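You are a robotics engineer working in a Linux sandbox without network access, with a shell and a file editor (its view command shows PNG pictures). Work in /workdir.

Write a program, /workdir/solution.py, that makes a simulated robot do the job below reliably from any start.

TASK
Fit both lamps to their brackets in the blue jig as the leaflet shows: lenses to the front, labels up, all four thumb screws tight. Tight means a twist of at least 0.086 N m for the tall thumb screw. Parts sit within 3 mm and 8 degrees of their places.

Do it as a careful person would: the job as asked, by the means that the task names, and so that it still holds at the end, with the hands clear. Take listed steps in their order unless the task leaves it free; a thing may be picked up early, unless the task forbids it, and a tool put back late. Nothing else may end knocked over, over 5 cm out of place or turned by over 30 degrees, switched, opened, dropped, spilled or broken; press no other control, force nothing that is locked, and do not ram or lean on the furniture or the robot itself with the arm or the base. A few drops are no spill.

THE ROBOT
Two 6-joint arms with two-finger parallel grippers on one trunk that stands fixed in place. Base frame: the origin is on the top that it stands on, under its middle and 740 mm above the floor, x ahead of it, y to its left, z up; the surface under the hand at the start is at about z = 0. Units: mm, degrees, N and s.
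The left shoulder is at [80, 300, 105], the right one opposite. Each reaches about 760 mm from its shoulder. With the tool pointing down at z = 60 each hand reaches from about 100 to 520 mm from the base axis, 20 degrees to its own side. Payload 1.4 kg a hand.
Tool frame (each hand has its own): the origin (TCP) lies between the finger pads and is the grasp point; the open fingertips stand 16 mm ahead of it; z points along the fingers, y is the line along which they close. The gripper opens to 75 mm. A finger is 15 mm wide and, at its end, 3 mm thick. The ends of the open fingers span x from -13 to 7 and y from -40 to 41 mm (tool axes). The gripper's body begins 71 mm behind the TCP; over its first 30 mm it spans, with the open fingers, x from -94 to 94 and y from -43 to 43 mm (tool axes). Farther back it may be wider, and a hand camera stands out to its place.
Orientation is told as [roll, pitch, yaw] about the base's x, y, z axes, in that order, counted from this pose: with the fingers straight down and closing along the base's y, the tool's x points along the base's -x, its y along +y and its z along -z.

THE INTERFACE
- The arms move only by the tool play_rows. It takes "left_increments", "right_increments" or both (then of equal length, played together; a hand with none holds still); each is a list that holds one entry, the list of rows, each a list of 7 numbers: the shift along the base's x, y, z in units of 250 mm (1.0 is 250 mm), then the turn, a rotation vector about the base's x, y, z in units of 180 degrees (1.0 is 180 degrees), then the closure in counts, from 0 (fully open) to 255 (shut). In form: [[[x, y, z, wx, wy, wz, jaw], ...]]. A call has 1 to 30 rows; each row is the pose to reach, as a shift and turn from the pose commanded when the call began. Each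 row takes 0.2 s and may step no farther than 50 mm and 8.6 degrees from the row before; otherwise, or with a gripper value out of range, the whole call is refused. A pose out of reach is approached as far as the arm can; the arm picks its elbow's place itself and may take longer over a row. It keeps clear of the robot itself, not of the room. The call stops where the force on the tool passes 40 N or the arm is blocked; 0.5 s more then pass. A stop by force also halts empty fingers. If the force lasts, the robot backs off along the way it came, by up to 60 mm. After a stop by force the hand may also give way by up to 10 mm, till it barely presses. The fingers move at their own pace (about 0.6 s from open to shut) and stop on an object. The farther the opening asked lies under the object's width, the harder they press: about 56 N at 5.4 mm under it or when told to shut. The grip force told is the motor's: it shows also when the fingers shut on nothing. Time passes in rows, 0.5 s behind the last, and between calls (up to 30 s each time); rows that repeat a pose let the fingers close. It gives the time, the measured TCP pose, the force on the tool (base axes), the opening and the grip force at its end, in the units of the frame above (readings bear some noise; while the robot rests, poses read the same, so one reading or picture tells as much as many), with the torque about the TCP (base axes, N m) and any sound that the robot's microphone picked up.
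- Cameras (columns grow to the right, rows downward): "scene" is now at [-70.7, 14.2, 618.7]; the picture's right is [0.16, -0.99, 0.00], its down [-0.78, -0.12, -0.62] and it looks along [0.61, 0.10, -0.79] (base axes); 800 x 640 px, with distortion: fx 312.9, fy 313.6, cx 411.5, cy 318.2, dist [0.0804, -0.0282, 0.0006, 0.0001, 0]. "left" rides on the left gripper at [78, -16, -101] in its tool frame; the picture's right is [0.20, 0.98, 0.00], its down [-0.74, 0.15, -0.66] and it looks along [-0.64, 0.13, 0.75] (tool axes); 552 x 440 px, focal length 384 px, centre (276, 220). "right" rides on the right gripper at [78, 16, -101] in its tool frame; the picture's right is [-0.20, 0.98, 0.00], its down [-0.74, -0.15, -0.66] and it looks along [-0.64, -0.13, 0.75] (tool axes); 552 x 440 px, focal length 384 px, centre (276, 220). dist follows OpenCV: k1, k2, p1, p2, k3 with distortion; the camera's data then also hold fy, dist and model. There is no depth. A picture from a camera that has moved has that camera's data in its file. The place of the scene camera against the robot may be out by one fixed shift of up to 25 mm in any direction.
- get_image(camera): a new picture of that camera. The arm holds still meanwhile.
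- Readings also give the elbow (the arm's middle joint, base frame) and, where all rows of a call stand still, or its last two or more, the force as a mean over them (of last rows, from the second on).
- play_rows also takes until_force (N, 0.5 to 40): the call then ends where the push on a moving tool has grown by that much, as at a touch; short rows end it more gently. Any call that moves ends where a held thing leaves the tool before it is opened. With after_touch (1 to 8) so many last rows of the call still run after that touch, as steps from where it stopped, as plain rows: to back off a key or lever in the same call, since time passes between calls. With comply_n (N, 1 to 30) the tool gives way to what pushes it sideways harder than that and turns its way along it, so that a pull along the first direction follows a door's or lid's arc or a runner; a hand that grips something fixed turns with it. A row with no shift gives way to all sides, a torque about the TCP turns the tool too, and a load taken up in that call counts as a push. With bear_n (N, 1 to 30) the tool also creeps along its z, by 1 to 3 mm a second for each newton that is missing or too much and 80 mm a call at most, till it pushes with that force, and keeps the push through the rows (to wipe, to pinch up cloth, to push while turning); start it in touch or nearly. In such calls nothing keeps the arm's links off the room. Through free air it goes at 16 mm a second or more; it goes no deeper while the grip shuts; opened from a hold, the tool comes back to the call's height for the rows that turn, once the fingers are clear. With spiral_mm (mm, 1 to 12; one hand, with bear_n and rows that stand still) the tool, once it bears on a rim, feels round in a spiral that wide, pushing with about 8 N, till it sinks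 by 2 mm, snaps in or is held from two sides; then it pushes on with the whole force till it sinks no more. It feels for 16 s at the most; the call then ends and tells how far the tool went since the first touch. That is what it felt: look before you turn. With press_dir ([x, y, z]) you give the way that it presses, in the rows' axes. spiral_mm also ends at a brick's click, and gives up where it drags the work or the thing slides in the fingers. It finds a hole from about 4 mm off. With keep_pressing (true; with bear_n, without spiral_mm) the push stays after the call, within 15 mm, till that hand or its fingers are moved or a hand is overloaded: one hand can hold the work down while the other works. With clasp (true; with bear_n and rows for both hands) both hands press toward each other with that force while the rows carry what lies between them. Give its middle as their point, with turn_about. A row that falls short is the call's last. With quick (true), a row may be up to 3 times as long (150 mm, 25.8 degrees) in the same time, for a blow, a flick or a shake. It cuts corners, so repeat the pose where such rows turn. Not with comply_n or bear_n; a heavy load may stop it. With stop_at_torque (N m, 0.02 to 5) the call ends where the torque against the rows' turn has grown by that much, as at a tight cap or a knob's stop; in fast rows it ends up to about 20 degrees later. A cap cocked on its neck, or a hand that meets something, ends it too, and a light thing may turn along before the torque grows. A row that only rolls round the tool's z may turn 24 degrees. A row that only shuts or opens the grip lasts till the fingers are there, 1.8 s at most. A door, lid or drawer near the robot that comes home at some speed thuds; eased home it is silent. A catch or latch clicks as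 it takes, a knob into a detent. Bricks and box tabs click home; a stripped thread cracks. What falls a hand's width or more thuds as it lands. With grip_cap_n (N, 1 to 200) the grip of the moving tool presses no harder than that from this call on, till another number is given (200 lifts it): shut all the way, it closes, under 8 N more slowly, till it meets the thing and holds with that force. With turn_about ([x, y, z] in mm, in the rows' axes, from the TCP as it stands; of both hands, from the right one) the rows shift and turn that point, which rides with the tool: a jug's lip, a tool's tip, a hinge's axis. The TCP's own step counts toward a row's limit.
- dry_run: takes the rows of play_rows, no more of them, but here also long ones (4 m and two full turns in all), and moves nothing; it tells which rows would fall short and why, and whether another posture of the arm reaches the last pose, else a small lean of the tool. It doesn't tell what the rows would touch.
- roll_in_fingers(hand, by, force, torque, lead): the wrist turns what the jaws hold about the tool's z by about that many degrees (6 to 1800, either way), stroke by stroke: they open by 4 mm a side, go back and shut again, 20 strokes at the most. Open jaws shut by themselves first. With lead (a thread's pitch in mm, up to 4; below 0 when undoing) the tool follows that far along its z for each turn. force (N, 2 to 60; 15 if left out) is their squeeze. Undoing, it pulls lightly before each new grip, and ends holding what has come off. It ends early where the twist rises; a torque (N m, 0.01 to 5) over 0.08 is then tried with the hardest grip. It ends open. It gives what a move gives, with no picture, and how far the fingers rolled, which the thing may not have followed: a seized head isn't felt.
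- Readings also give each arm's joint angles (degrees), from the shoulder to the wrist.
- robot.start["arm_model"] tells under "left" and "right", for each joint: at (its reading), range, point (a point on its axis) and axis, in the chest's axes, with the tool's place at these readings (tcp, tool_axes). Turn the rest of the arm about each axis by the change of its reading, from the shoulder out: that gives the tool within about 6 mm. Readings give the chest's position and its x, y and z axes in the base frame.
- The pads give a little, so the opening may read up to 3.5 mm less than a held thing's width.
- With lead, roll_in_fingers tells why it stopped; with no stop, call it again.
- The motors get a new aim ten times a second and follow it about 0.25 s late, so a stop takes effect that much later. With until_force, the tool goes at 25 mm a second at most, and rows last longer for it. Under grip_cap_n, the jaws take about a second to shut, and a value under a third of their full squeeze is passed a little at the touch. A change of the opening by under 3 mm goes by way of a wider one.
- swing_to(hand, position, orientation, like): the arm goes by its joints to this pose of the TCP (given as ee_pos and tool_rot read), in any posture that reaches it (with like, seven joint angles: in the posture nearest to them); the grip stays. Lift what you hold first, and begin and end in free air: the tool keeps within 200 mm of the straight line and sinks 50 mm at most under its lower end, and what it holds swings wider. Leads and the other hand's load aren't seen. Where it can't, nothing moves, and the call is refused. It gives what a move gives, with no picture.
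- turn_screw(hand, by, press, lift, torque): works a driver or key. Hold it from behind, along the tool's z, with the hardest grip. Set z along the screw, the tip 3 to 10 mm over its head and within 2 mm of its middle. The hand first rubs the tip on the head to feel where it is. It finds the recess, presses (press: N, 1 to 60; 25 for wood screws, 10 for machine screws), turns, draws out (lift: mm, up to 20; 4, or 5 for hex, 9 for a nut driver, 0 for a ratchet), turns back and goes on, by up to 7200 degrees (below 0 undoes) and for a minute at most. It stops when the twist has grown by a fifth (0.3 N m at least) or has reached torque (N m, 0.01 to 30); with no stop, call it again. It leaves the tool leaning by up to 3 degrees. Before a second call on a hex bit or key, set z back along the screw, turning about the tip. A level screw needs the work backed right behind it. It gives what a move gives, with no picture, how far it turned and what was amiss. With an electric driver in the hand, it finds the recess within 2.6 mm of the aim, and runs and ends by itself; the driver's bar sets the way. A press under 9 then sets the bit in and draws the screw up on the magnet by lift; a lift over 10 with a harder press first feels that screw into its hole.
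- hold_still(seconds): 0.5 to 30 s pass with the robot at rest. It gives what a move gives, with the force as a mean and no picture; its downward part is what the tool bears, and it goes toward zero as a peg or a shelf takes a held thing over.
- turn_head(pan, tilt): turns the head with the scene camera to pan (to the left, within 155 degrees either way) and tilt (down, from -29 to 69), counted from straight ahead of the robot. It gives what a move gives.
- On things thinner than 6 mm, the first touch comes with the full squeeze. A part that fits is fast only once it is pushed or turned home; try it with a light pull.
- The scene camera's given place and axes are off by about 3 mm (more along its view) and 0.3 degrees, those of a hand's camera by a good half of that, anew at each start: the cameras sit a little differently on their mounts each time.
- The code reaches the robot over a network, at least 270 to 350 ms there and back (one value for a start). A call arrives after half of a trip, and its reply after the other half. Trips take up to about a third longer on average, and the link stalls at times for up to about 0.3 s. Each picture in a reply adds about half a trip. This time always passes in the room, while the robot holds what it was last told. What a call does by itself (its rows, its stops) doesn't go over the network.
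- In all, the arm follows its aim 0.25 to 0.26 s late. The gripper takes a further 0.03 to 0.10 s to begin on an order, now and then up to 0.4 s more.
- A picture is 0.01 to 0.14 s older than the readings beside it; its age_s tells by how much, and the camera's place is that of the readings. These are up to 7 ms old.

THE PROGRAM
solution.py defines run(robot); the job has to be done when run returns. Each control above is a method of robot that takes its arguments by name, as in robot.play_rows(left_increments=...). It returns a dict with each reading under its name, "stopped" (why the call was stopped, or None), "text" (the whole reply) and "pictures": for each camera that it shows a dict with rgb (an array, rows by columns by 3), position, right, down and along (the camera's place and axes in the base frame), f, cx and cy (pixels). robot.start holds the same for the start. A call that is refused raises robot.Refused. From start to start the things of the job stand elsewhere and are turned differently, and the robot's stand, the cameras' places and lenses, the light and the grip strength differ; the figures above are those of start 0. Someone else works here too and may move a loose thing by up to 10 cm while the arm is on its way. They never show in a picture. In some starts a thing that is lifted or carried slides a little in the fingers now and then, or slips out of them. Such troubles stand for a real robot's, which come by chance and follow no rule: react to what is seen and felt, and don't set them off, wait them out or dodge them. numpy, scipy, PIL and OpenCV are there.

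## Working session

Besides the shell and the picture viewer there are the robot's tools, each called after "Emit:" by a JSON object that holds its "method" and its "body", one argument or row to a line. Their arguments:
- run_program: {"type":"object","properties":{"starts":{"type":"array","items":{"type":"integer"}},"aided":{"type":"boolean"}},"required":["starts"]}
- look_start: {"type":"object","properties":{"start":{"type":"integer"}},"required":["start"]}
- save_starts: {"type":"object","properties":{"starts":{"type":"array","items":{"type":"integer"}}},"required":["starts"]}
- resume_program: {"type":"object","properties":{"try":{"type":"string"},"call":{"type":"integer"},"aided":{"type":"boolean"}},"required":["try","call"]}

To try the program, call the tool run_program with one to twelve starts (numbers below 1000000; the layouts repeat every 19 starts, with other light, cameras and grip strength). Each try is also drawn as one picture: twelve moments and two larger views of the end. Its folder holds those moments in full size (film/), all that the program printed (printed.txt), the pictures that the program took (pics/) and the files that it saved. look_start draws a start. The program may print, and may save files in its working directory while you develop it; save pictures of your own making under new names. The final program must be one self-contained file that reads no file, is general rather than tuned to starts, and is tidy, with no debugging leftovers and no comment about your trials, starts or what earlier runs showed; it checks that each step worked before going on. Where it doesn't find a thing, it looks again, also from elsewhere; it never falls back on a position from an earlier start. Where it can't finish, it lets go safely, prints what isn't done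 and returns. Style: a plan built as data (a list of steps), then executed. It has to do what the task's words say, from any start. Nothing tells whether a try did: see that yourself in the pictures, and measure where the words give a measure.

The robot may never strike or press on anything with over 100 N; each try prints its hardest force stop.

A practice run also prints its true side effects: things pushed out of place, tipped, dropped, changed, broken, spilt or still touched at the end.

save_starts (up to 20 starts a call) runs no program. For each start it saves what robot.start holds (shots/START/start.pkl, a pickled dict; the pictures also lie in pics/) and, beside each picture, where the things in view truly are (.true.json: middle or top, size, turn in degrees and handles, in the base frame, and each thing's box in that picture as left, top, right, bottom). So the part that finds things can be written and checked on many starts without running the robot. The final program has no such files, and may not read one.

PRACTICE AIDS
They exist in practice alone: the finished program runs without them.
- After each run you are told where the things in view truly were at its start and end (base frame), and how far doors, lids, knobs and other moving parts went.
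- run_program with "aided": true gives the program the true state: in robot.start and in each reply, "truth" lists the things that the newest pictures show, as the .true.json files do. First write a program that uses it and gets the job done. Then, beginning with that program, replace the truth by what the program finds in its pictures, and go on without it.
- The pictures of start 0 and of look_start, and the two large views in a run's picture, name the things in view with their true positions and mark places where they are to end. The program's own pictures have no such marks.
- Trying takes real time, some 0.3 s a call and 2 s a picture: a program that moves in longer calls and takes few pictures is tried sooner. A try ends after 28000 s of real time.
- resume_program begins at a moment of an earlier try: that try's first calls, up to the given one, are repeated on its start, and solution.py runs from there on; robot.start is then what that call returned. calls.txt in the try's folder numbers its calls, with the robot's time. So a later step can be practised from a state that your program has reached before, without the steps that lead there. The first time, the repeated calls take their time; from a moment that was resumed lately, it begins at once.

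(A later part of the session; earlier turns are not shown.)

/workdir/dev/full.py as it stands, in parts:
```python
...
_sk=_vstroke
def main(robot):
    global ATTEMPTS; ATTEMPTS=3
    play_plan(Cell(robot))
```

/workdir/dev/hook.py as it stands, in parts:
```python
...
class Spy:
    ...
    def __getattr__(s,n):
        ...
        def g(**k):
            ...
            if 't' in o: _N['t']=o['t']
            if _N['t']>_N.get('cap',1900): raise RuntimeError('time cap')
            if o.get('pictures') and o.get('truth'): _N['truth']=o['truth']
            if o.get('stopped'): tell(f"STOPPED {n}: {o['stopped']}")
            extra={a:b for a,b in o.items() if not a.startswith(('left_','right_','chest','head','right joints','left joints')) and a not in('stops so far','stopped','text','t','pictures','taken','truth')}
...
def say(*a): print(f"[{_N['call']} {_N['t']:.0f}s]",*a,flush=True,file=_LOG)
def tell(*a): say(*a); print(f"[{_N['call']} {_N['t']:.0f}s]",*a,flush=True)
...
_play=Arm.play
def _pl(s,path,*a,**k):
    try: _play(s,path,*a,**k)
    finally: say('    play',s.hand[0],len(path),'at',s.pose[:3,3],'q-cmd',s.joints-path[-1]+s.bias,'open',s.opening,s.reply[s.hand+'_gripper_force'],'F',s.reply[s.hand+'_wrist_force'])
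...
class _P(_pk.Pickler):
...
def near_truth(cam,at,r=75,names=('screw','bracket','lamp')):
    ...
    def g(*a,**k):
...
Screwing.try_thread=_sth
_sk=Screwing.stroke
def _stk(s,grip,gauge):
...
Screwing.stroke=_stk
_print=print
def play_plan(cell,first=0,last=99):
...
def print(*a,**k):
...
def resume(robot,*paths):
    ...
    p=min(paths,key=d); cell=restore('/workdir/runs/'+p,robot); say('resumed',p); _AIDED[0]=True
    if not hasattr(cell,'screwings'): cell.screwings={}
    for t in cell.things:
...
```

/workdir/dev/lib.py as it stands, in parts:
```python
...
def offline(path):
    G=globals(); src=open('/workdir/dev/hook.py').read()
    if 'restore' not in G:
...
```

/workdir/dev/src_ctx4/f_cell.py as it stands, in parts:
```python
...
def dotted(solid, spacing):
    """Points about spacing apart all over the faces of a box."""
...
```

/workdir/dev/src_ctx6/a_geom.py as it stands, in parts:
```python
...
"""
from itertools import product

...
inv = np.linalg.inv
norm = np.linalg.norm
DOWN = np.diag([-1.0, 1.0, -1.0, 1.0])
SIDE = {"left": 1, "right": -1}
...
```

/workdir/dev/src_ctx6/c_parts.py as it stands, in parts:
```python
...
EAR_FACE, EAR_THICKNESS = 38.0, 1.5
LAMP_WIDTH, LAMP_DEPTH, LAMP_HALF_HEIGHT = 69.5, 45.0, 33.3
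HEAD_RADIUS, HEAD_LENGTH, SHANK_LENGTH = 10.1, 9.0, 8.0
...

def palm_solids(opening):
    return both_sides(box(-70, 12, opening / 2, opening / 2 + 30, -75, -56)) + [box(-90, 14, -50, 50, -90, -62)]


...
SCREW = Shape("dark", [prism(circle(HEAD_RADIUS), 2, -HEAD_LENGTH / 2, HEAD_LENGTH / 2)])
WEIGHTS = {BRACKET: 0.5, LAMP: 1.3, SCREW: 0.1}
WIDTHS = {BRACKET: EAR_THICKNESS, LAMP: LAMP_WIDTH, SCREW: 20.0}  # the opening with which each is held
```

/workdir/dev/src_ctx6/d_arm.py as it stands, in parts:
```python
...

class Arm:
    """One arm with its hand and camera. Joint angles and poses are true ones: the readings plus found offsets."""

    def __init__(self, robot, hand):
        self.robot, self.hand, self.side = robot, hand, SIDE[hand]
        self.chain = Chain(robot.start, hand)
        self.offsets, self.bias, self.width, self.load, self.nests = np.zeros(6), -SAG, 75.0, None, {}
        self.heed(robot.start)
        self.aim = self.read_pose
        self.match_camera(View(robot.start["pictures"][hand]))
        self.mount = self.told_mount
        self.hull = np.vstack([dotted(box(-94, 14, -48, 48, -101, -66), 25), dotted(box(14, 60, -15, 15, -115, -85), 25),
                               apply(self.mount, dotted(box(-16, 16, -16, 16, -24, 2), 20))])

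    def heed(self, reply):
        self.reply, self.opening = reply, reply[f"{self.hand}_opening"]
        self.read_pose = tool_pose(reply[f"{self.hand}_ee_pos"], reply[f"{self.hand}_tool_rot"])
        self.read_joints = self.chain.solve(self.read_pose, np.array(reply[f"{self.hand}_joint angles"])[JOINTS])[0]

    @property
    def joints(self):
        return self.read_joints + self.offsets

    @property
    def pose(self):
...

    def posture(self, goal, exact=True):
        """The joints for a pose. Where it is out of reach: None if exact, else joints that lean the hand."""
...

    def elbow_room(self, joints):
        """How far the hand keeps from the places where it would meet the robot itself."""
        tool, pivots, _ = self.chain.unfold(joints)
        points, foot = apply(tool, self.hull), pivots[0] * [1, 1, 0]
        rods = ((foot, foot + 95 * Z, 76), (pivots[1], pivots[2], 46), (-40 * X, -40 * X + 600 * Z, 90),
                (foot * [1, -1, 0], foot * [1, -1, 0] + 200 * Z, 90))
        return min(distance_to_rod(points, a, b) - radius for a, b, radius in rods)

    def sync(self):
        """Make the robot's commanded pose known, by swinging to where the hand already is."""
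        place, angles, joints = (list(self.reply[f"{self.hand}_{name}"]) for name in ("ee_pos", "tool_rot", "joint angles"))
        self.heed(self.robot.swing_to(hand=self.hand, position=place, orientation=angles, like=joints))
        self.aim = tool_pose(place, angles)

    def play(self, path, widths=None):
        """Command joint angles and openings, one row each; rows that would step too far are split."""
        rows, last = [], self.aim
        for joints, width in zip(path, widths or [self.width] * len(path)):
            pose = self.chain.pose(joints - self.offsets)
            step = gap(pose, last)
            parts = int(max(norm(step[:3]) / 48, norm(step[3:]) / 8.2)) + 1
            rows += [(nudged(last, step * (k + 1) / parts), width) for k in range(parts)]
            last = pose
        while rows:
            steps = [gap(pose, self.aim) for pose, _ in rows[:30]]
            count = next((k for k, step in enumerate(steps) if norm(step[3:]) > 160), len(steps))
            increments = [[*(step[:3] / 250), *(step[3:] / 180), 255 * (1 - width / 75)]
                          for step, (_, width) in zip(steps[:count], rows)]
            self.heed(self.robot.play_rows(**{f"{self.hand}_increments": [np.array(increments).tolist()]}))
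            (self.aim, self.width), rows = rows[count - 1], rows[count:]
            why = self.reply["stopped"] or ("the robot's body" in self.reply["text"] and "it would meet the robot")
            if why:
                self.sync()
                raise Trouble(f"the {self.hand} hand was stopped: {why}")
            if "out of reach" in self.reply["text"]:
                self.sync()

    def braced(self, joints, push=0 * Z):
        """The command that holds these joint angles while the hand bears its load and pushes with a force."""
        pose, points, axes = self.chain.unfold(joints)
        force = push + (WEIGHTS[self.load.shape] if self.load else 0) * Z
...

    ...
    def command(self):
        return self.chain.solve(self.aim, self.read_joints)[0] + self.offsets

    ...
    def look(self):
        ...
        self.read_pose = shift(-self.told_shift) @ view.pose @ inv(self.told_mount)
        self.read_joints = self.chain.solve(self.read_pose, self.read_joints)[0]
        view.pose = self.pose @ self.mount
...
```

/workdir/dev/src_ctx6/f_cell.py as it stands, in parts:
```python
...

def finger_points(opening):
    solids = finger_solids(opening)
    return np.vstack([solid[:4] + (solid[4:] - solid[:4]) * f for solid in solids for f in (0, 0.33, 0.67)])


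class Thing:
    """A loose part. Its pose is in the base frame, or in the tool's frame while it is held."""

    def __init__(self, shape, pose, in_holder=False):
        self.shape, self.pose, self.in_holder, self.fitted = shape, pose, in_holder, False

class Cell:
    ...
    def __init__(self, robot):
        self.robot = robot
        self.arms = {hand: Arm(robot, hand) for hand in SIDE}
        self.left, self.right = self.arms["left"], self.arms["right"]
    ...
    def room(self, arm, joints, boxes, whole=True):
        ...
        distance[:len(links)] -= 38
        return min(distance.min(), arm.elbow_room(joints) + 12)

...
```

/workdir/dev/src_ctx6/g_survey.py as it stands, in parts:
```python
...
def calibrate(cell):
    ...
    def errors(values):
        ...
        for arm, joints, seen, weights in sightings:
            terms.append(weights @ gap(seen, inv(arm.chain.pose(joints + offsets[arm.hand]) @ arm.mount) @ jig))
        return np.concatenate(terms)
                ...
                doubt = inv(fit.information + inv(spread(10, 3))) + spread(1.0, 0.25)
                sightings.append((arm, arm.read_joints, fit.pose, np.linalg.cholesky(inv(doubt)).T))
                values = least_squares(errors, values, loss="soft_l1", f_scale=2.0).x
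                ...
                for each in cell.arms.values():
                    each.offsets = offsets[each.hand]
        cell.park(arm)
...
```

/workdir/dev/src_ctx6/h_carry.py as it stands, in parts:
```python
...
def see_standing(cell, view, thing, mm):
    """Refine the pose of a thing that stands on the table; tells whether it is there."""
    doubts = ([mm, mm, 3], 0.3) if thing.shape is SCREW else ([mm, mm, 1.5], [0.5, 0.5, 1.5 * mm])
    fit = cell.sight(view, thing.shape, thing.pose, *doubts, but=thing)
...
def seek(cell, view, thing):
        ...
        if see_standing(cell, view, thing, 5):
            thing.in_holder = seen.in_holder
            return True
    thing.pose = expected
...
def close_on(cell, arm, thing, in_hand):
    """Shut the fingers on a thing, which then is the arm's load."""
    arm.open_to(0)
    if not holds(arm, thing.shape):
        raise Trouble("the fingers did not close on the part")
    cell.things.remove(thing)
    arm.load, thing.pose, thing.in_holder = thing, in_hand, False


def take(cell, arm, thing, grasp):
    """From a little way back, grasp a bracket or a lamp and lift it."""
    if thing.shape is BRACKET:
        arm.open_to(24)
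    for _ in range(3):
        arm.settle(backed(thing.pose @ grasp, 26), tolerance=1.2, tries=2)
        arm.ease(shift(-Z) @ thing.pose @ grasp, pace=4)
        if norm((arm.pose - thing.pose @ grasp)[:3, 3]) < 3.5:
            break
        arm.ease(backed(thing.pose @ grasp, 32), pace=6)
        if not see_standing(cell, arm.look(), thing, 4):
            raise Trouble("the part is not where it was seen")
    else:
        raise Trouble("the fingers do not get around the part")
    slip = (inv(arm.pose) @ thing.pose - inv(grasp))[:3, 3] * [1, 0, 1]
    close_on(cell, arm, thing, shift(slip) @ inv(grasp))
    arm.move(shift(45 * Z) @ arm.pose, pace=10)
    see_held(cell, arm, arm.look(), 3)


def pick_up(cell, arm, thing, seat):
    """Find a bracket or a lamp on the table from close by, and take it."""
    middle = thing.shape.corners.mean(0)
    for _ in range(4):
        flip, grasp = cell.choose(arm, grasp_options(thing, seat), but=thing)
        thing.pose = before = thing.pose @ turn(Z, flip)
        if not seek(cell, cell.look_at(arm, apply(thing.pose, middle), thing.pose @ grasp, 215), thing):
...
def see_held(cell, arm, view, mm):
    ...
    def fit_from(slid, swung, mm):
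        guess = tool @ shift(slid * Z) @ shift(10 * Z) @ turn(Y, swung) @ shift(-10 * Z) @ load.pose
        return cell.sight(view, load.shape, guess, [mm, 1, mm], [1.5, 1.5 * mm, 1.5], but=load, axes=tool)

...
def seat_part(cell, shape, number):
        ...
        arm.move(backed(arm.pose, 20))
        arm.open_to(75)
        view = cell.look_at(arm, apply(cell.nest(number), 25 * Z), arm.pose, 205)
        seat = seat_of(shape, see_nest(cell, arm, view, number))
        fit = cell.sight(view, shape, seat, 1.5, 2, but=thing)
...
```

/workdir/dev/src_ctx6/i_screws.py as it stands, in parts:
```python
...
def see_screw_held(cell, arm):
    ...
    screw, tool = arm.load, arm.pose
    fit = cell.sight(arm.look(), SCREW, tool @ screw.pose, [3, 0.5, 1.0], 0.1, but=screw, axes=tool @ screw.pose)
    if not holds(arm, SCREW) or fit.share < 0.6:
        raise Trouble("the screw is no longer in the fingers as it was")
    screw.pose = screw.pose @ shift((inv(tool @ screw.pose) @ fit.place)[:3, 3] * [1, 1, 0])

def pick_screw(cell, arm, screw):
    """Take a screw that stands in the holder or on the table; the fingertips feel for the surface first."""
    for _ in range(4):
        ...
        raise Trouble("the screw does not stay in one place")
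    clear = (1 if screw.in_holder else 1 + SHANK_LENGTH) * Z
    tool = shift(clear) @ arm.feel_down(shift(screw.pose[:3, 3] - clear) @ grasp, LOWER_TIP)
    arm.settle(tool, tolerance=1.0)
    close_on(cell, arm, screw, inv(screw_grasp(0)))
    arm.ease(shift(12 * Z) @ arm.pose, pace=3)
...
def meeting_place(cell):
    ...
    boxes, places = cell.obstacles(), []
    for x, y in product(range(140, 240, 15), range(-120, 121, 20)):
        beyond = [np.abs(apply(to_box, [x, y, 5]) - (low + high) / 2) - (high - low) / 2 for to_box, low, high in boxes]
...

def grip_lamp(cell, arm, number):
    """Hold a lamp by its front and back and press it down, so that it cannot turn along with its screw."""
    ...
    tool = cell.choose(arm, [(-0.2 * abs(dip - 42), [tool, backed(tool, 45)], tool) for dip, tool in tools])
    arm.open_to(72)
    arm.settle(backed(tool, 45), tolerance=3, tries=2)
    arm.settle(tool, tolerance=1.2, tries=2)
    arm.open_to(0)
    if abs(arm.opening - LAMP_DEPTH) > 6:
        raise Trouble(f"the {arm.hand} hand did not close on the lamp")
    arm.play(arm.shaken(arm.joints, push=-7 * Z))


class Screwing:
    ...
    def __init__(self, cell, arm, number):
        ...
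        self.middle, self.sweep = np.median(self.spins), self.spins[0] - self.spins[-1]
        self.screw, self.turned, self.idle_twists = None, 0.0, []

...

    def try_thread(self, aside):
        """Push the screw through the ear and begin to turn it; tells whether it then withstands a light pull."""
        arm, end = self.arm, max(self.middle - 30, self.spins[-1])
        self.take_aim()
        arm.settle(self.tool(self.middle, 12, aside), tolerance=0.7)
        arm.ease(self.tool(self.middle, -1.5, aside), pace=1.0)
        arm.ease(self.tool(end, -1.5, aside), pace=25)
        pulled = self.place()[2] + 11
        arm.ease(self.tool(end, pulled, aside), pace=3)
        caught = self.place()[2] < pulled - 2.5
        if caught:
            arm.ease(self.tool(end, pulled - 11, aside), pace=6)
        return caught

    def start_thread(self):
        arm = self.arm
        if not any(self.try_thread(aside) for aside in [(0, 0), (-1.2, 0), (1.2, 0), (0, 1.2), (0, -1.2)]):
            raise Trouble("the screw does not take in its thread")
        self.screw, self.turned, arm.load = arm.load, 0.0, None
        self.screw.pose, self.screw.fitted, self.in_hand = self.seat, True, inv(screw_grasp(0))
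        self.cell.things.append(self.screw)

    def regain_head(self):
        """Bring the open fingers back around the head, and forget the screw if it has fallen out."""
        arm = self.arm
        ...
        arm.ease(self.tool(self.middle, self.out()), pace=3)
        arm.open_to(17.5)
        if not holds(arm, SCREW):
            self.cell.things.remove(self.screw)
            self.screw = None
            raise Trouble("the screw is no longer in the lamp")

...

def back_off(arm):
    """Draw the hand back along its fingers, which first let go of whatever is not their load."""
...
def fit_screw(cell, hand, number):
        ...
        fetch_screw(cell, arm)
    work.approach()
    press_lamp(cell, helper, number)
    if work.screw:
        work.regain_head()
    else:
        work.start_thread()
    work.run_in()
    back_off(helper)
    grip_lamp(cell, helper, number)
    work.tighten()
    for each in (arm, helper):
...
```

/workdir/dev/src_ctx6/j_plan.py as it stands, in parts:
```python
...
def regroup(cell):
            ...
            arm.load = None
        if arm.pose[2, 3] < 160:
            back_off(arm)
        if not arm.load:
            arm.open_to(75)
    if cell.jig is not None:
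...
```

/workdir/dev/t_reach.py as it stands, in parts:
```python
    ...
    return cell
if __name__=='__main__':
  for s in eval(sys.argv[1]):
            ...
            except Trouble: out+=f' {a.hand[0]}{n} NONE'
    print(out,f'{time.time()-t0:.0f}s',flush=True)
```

```bash
cd /workdir; python - <<'E'
import re
def sub(f,a,b,n=1):
    s=open(f).read(); assert s.count(a)>=1,(f,a); 
    if n==1: assert s.count(a)==1,(f,a,s.count(a))
    open(f,'w').write(s.replace(a,b))
def between(f,a,b,new):
    s=open(f).read(); i=s.index(a); j=s.index(b,i) if b else len(s); open(f,'w').write(s[:i]+new+s[j:])
f='src/d_arm.py'
between(f,'class Arm:','    def posture','''class Arm:
    """One arm with its hand and camera. The told chain is the robot's own; the other has the joints' offsets in it."""

    def __init__(self, robot, hand, both):
        self.robot, self.hand, self.side, self.both = robot, hand, SIDE[hand], both
        self.told, self.chain = Chain(robot.start, hand), Chain(robot.start, hand)
        self.bias, self.width, self.load, self.nests, self.barred = -SAG, 75.0, None, {}, []
        self.heed(robot.start)
        self.aim = self.read_pose
        self.match_camera(View(robot.start["pictures"][hand]))
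        self.mount = self.told_mount
        self.hull = np.vstack([dotted(box(-94, 14, -48, 48, -101, -66), 25), dotted(box(14, 60, -15, 15, -115, -85), 25),
                               apply(self.mount, dotted(box(-16, 16, -16, 16, -24, 2), 20))])

    def heed(self, reply):
        self.reply, self.opening = reply, reply[f"{self.hand}_opening"]
        self.read_pose = tool_pose(reply[f"{self.hand}_ee_pos"], reply[f"{self.hand}_tool_rot"])
        self.joints = self.told.solve(self.read_pose, np.array(reply[f"{self.hand}_joint angles"])[JOINTS])[0]

    @property
    def pose(self):
        return self.chain.pose(self.joints)

''')
between(f,'    def elbow_room','    def braced','''    def elbow_room(self, joints):
        """How far the arm keeps from the places where it would meet the robot itself."""
        tool, pivots, _ = self.chain.unfold(joints)
        points, foot = apply(tool, np.vstack([self.hull, FINGER_POINTS])), pivots[0] * [1, 1, 0]
        column, far_foot = (-40 * X, -40 * X + 600 * Z), foot * [1, -1, 0]
        rods = ((foot, foot + 95 * Z, 72), (pivots[1], pivots[2], 44), (*column, 80), (far_foot, far_foot + 200 * Z, 100))
        rooms = [distance_to_rod(points, a, b) - radius for a, b, radius in rods]
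        rooms += [2 * np.abs(joints - barred).max() - 16 for barred in self.barred]
        return min(rooms + [distance_to_rod(pivots[3:], *column) - 112])

    def sync(self):
        """Make the robot's commanded pose known, by swinging to where the hand already is."""
        place, angles, joints = (list(self.reply[f"{self.hand}_{name}"]) for name in ("ee_pos", "tool_rot", "joint angles"))
        self.heed(self.robot.swing_to(hand=self.hand, position=place, orientation=angles, like=joints))
        self.aim = tool_pose(place, angles)

    def next_rows(self, goals):
        """Take from a list of (pose, opening) what one call can play, in rows short enough."""
        rows, last = [], self.aim
        while goals and len(rows) < 30 and norm(gap(last, self.aim)[3:]) < 150:
            step = gap(goals[0][0], last)
            parts = int(max(norm(step[:3]) / 48, norm(step[3:]) / 8.2)) + 1
            last = nudged(last, step / parts)
            rows.append((last, (goals[0] if parts > 1 else goals.pop(0))[1]))
        return rows

    def play(self, path, widths=None, **limit):
        """Command joint angles and openings; tells whether a limit on the torque ended it."""
        poses = [self.told.pose(np.clip(joints, self.told.low + 0.5, self.told.high - 0.5)) for joints in path]
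        goals = list(zip(poses, widths or [self.width] * len(path)))
        while goals:
            rows = self.next_rows(goals)
            increments = [[*gap(pose, self.aim) / np.repeat([250, 180], 3), 255 * (1 - width / 75)] for pose, width in rows]
            reply = self.robot.play_rows(**{f"{self.hand}_increments": [np.array(increments).tolist()]}, **limit)
            self.aim, self.width = rows[-1]
            for arm in self.both.values():
                arm.heed(reply)
                arm.aim = arm.read_pose if "commanded pose is now the measured" in reply["text"] else arm.aim
            if reply["stopped"]:
                if limit and not any(word in reply["stopped"] for word in ("force", "left the tool", "blocked")):
                    return True
                raise Trouble(f"the {self.hand} hand was {reply['stopped']}")
            if "out of reach" in reply["text"]:
                self.sync()
            if "the robot's body" in reply["text"]:
                self.barred.append(self.told.solve(rows[-1][0], self.joints)[0])
                raise Trouble(f"the {self.hand} arm would meet the robot's body")
        return False

''')
sub(f,"return self.chain.solve(self.aim, self.read_joints)[0] + self.offsets","return self.told.solve(self.aim, self.joints)[0]")
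sub(f,"self.read_joints = self.chain.solve(self.read_pose, self.read_joints)[0]","self.joints = self.told.solve(self.read_pose, self.joints)[0]")
sub('src/c_parts.py','def palm_solids','''def finger_points(opening):
    solids = finger_solids(opening)
    return np.vstack([solid[:4] + (solid[4:] - solid[:4]) * f for solid in solids for f in (0, 0.33, 0.67)])


def palm_solids''')
sub('src/c_parts.py','WEIGHTS =','FINGER_POINTS = finger_points(75)\nWEIGHTS =')
sub('src/c_parts.py','69.5, 45.0, 33.3','71.0, 50.0, 33.3')
f='src/f_cell.py'
between(f,'def finger_points','class Thing','')
sub(f,'self.arms = {hand: Arm(robot, hand) for hand in SIDE}','self.arms = {}\n        self.arms.update({hand: Arm(robot, hand, self.arms) for hand in SIDE})')
sub(f,'arm.elbow_room(joints) + 12','arm.elbow_room(joints) - 6')
f='src/g_survey.py'
sub(f,'inv(arm.chain.pose(joints + offsets[arm.hand])','inv(arm.told.pose(joints + offsets[arm.hand])')
sub(f,'(arm, arm.read_joints,','(arm, arm.joints,')
sub(f,'each.offsets = offsets[each.hand]','each.chain.at = each.told.at - offsets[each.hand]')
f='src/h_carry.py'
sub(f,'([mm, mm, 3], 0.3)','([mm, mm, 1.3 * mm], 0.3)')
sub(f,'''            thing.in_holder = seen.in_holder
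''','')
f='src/i_screws.py'
sub(f,'[3, 0.5, 1.0], 0.1','[3, 0.5, 2.5], 0.1')
sub(f,'''    screw.pose = screw.pose @ shift((inv(tool @ screw.pose) @ fit.place)[:3, 3] * [1, 1, 0])''','''    slid = (inv(tool @ screw.pose) @ fit.place)[:3, 3]
    screw.pose = screw.pose @ shift(slid - np.clip(slid[2], -1.5, 1.5) * Z)''')
sub(f,'in the holder or on the table; the fingertips feel for the surface first."""','in the holder or on the table."""')
between(f,'    clear = (1 if','    close_on(cell, arm, screw','''    arm.settle(shift(screw.pose[:3, 3] + 0.4 * Z) @ grasp, tolerance=1.0, pace=4)
''')
sub(f,'range(140, 240, 15)','range(155, 245, 15)')
sub(f,"abs(arm.opening - LAMP_DEPTH) > 6:","abs(arm.opening - LAMP_DEPTH) > 7:")
sub(f,'''    arm.play(arm.shaken(arm.joints, push=-7 * Z))
''','''    bear_down(arm)
''')
sub(f,'def grip_lamp','''def bear_down(arm):
    arm.play(arm.shaken(arm.joints, push=-7 * Z))


def grip_lamp''')
sub(f,'self.screw, self.turned, self.idle_twists = None, 0.0, []','self.screw, self.turned = None, 0.0')
between(f,'    def try_thread','    def regain_head','''    def try_thread(self, aside):
        """Push the screw through the ear and begin to turn it; tells whether it then withstands a light pull."""
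        arm, end = self.arm, max(self.middle - 30, self.spins[-1])
        self.take_aim()
        arm.settle(self.tool(self.middle, 12, aside), tolerance=0.7)
        self.screw, self.turned, arm.load = arm.load, 0.0, None
        arm.ease(self.tool(self.middle, -1.5, aside), pace=1.0)
        arm.ease(self.tool(end, -1.5, aside), pace=25)
        pulled = self.place()[2] + 11
        arm.ease(self.tool(end, pulled, aside), pace=3)
        if self.place()[2] > pulled - 2.5:
            self.screw, arm.load = None, self.screw
            return False
        arm.ease(self.tool(end, pulled - 11, aside), pace=6)
        return True

    def start_thread(self):
        if not any(self.try_thread(aside) for aside in [(0, 0), (-1.2, 0), (1.2, 0), (0, 1.2), (0, -1.2)]):
            raise Trouble("the screw does not take in its thread")
        self.in_hand = inv(screw_grasp(0))
        for _ in range(3):
            self.stroke()

''')
between(f,'        arm.open_to(17.5)','def back_off','''        arm.open_to(0)
        if not holds(arm, SCREW):
            self.screw = None
            raise Trouble("the screw is no longer in the lamp")

    def stroke(self, **limit):
        """Take a fresh grip on the head and turn it on; tells whether a limit on the torque stopped it."""
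        arm, joints, path = self.arm, self.arm.joints, []
        for spin in self.spins[::-1]:
            joints = arm.chain.solve(self.tool(spin, self.out()), joints, 3, LEANING)[0]
            path.append(joints)
        here = heading(inv(self.seat) @ arm.pose @ self.in_hand)
        back = arm.led([q for q, spin in zip(path, self.spins[::-1]) if spin > here] or path[-1:])
        arm.play([arm.command] + back + back[-1:], [34] * (1 + len(back)) + [0])
        if not holds(arm, SCREW):
            raise Trouble("the fingers lost the screw's head")
        stopped = arm.play(arm.led(path[-2::-1], path[-1]), **limit)
        self.turned += self.spins[0] - heading(inv(self.seat) @ arm.pose @ self.in_hand)
        return stopped

    def tighten(self):
        """Turn on till several strokes in a row are stopped by about twice the twist that is asked."""
        stops = 0
        for _ in range(int(3600 / self.sweep)):
            stops = stops + 1 if self.stroke(stop_at_torque=2 * TIGHT) else 0
            if stops >= 3 and self.turned > 900:
                return
            if stops:
                bear_down(self.cell.other(self.arm))
        raise Trouble("the screw does not get tight")


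''')
between(f,'    work.approach()','    work.tighten()','''    work.approach()
    if work.screw:
        grip_lamp(cell, helper, number)
        work.regain_head()
    else:
        press_lamp(cell, helper, number)
        work.start_thread()
        back_off(helper)
        grip_lamp(cell, helper, number)
''')
sub(f,'''    arm.open_to(72)
    arm.settle(backed(tool, 45)''','''    arm.open_to(75)
    cell.travel(arm, arm.posture(backed(tool, 45)))
    arm.settle(backed(tool, 45)''')
f='src/j_plan.py'
sub(f,'''        if arm.pose[2, 3] < 160:
            back_off(arm)
''','''        if arm.pose[2, 3] < 160:
            with suppress(Trouble):
                back_off(arm)
''')
sub('src/a_geom.py','from itertools','from contextlib import suppress\nfrom itertools')

f='dev/hook.py'
between(f,'_sk=Screwing.stroke','_print=print','''def twist(s):
    arm=s.arm; force, torque = (np.array(arm.reply[f"{arm.hand}_{name}"]) for name in ("wrist_force", "ft_torque"))
    return (torque + np.cross((arm.pose - arm.pose @ s.in_hand)[:3, 3] / 1000, force)) @ s.seat[:3, 2]
_sk=Screwing.stroke
def _stk(s,**k):
    out=s.out(); o=None
    try: o=_sk(s,**k); return o
    finally:
        h=s.cell.other(s.arm); s.count=getattr(s,'count',0)+1
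        say('STROKE',o,f'{s.turned:.0f} out {out:.1f}',s.place(),f'spin {heading(inv(s.seat)@s.arm.pose@s.in_hand):.0f}',f'twist {twist(s):.3f}',s.arm.opening,'helper',h.pose[:3,3]-s.cell.nest(s.number)[:3,3],near_truth(s.arm.hand,s.cell.nest(s.number)[:3,3]) if o or s.count%4==0 else '')
Screwing.stroke=_stk
''')
sub(f,"    try: _play(s,path,*a,**k)","    try: return _play(s,path,*a,**k)")
sub(f,'''if o.get('stopped'): tell(''','''if o.get('stopped'): say(''')
between(f,"    if not hasattr(cell,'screwings')","    return cell","")
sub(f,"_N.get('cap',1900)","_N.get('cap',2300)")
open('dev/full.py','w').write('''def main(robot):
    global ATTEMPTS; ATTEMPTS=3
    play_plan(Cell(robot))
''')
E
grep -n "read_joints\|offsets" src/*.py | grep -v b_vision; grep -h "STOPPED" runs/*/log.txt | cut -d' ' -f3- | sed 's/[0-9.]\+/N/g' | sort | uniq -c; cd dev; python t_reach.py "[0,2,3,4,9,10,14,18]"
```

```text
src/d_arm.py:63:    """One arm with its hand and camera. The told chain is the robot's own; the other has the joints' offsets in it."""
src/g_survey.py:99:        offsets, jig = unpack(values)
src/g_survey.py:102:            terms.append(weights @ gap(seen, inv(arm.told.pose(joints + offsets[arm.hand]) @ arm.mount) @ jig))
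src/g_survey.py:119:                offsets, cell.jig = unpack(values)
src/g_survey.py:121:                    each.chain.at = each.told.at - offsets[each.hand]
      1 STOPPED play_rows: stopped in row N (left hand): the force on the tool passed its limit at N N (the readings are from after the stop); the commanded pose is now the measured one
      4 STOPPED play_rows: stopped in row N (left hand): the held thing left the tool; the commanded pose is now the measured one
      1 STOPPED play_rows: stopped in row N (right hand): the held thing left the tool; the commanded pose is now the measured one
0 jig 27 (250,-267)R (237,-218)LR (225,-170)LR (212,-121)LR meet [170.  40.] l0 -37.5..45.0 l1 -60.0..22.5 r0 -37.5..45.0 r1 -37.5..45.0 2s
2 jig -68 (392,-382)R (367,-339)R (342,-296)R (316,-252)R meet [185.  20.] l0 -37.5..45.0 l1 -45.0..37.5 r0 -37.5..45.0 r1 -15.0..67.5 3s
3 jig 29 (389,-329)R (370,-283)R (351,-237)R (332,-190)LR meet [170.  40.] l0 -37.5..45.0 l1 -60.0..22.5 r0 -37.5..45.0 r1 -37.5..45.0 3s
4 jig 20 (415,-260)R (405,-211)R (394,-162)R (383,-113)LR meet [170.  40.] l0 -37.5..45.0 l1 -60.0..22.5 r0 -37.5..45.0 r1 -30.0..52.5 3s
9 jig -38 (295,-325)R (281,-277)R (268,-229)R (366,-103)R meet [170.  40.] l0 -37.5..45.0 l1 -45.0..37.5 r0 -37.5..45.0 r1 -22.5..60.0 4s
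10 jig 32 (257,-251)R (274,-204)R (291,-157)LR (394,-139)R meet [170.  40.] l0 -37.5..45.0 l1 -60.0..22.5 r0 -37.5..45.0 r1 -37.5..45.0 3s
14 jig 84 (373,-267)R (392,-221)R (411,-174)R (318,-34)LR meet [185. -20.] l0 -52.5..30.0 l1 -67.5..15.0 r0 -37.5..45.0 r1 -37.5..45.0 3s
18 jig -42 (257,-359)R (249,-310)R (240,-261)R (231,-211)R meet [185.  40.] l0 -37.5..45.0 l1 -45.0..37.5 r0 -37.5..45.0 r1 -22.5..60.0 4s
```

```bash
cd /workdir; cat > dev/ed.py <<'E'
def sub(f,a,b,n=1):
    s=open(f).read(); assert s.count(a)>=1,(f,a)
    if n==1: assert s.count(a)==1,(f,a,s.count(a))
    open(f,'w').write(s.replace(a,b))
def between(f,a,b,new):
    s=open(f).read(); i=s.index(a); j=s.index(b,i) if b else len(s); open(f,'w').write(s[:i]+new+s[j:])
E
python - <<'E'
from dev.ed import *
f='src/i_screws.py'
sub(f,'''        self.screw, self.turned, arm.load = arm.load, 0.0, None
''','''        self.screw, self.turned, arm.load = Thing(SCREW, self.seat, fitted=True), 0.0, None
        self.cell.things.append(self.screw)
''')
sub(f,'''            self.screw, arm.load = None, self.screw
''','''            self.cell.things.remove(self.screw)
            self.screw, arm.load = None, Thing(SCREW, self.in_hand)
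''')
sub(f,'''            self.screw = None
            raise''','''            self.cell.things.remove(self.screw)
            self.screw = None
            raise''')
f='src/f_cell.py'
sub(f,'in_holder=False):','in_holder=False, fitted=False):')
sub(f,'shape, pose, in_holder, False','shape, pose, in_holder, fitted')
E
cat dev/fake.py; dev/mk.sh full.py; python -m pyflakes solution.py 2>/dev/null | head
```

```text
# offline check of the calibration stands: reach and room
from lib import *
for n,(x,y) in ((6,(300,16)),(2,(305,-69)),(11,(257,131)),(12,(327,120))):
    class R: start=pickle.load(open(f'../shots/{n}/start.pkl','rb'))
    c=Cell(R); c.jig=shift(x,y,60); c.backdrop[:]=x+195
    for arm in c.arms.values():
        stands = [(0, tool_pose(0 * X, (0, -20, -35 * arm.side)), 250), (1, tool_pose(0 * X, (0, -25, 0)), 215),
                  (1, from_side(arm, 55, 40), 215), (0, from_side(arm, -10, 35), 215),
                  (0, tool_pose(0 * X, (0, -5, 10 * arm.side)), 195)]
        for k,a,d in stands:
            P=facing(arm,c.nest(k)[:3,3]+8*Z,a,d); q=arm.posture(P,False); print(n,arm.hand,P[:3,3].round(),q.round(),gap(arm.chain.pose(q),P).round(),round(c.room(arm,q,c.obstacles())))
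1713 solution.py
```

```bash
cd /workdir/dev; cat > mock.py <<'E'
# kinematic mock: smoke test of the whole plan without vision
from t_reach import *
class Mock:
    class Refused(Exception): pass
    def __init__(s,start):
        s.start=start; s.state={k:v for k,v in start.items() if k!='pictures'}; s.calls=0; s.rows=0
        s.ch={h:Chain(start,h) for h in SIDE}
        s.P={h:tool_pose(start[h+'_ee_pos'],start[h+'_tool_rot']) for h in SIDE}
        s.q={h:s.ch[h].solve(s.P[h],np.array(start[h+'_joint angles'])[JOINTS])[0] for h in SIDE}
        s.tq=0
    def reply(s,stopped=None):
        s.calls+=1; o=dict(s.state,stopped=stopped,text=stopped or '')
        for h,P in s.P.items():
            o[h+'_ee_pos']=list(P[:3,3]); o[h+'_tool_rot']=list(Rotation.from_matrix((P@inv(DOWN))[:3,:3]).as_euler('xyz',degrees=True)); o[h+'_joint angles']=list(np.insert(s.q[h],2,0))
        return o
    def play_rows(s,stop_at_torque=None,**k):
        (n,(rows,)),=k.items(); h=n.split('_')[0]; P0=last=s.P[h]; assert 1<=len(rows)<=30
        for r in rows:
            P=nudged(P0,np.array(r[:6])*np.repeat([250,180],3)); g=gap(P,last); assert norm(g[:3])<=50 and norm(g[3:])<=8.6,g; assert 0<=r[6]<=255
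            last=P; s.q[h],miss=s.ch[h].solve(P,s.q[h]); s.rows+=1
            if miss>1: print('MISS',h,miss,s.q[h])
        s.P[h]=last; s.state[h+'_opening']=75*(1-r[6]/255) if r[6]<255 else 50
        if stop_at_torque:
            s.tq+=1
            if s.tq%20>15: return s.reply('stopped: torque; the commanded pose is now the measured one')
        return s.reply()
    def swing_to(s,**k): return s.reply()
    def hold_still(s,**k): return s.reply()
def mockcell(st,seated=False):
    cell=truecell(st,seated); m=Mock(cell.robot.start); cell.robot=m
    for a in cell.arms.values(): a.robot=m; a.look=lambda:None
    return cell
class _F: share=1; support=99
def _sight(s,view,shape,pose,*a,**k): f=_F(); f.place=pose; return f
Cell.sight=_sight; seek=lambda cell,view,thing,*a:True; holds=lambda a,s:True; survey=lambda *a,**k:None
Screwing.place=lambda s:np.zeros(3)
import lib
for n in ('seek','holds','survey'): setattr(lib,n,globals()[n])
if __name__=='__main__':
  for st in eval(sys.argv[1]):
    cell=mockcell(st); t0=time.time(); clear_hands(cell)
    for title,step,args in PLAN[2:]:
        try: step(cell,*args)
        except Trouble as e: print(st,'TROUBLE',title,e); break
    print(st,'calls',cell.robot.calls,'rows',cell.robot.rows,f'{time.time()-t0:.0f}s',flush=True)
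E
python mock.py "[0,2,10]"
```

```text
0 TROUBLE put a bracket into the rear nest the part does not go into its nest
0 calls 29 rows 407 1s
2 TROUBLE put a bracket into the rear nest the part does not go into its nest
2 calls 34 rows 492 2s
10 TROUBLE put a bracket into the rear nest the part does not go into its nest
10 calls 29 rows 416 1s
```

```bash
cd /workdir/dev; sed -i 's/^import lib$/import lib; COMPLIANCE*=0; SAG*=0; FRICTION*=0/' mock.py; python mock.py "[0,2,10,8]"
```

```text
0 calls 433 rows 4925 15s
2 calls 468 rows 5400 22s
10 calls 451 rows 5101 18s
8 calls 431 rows 4880 15s
```

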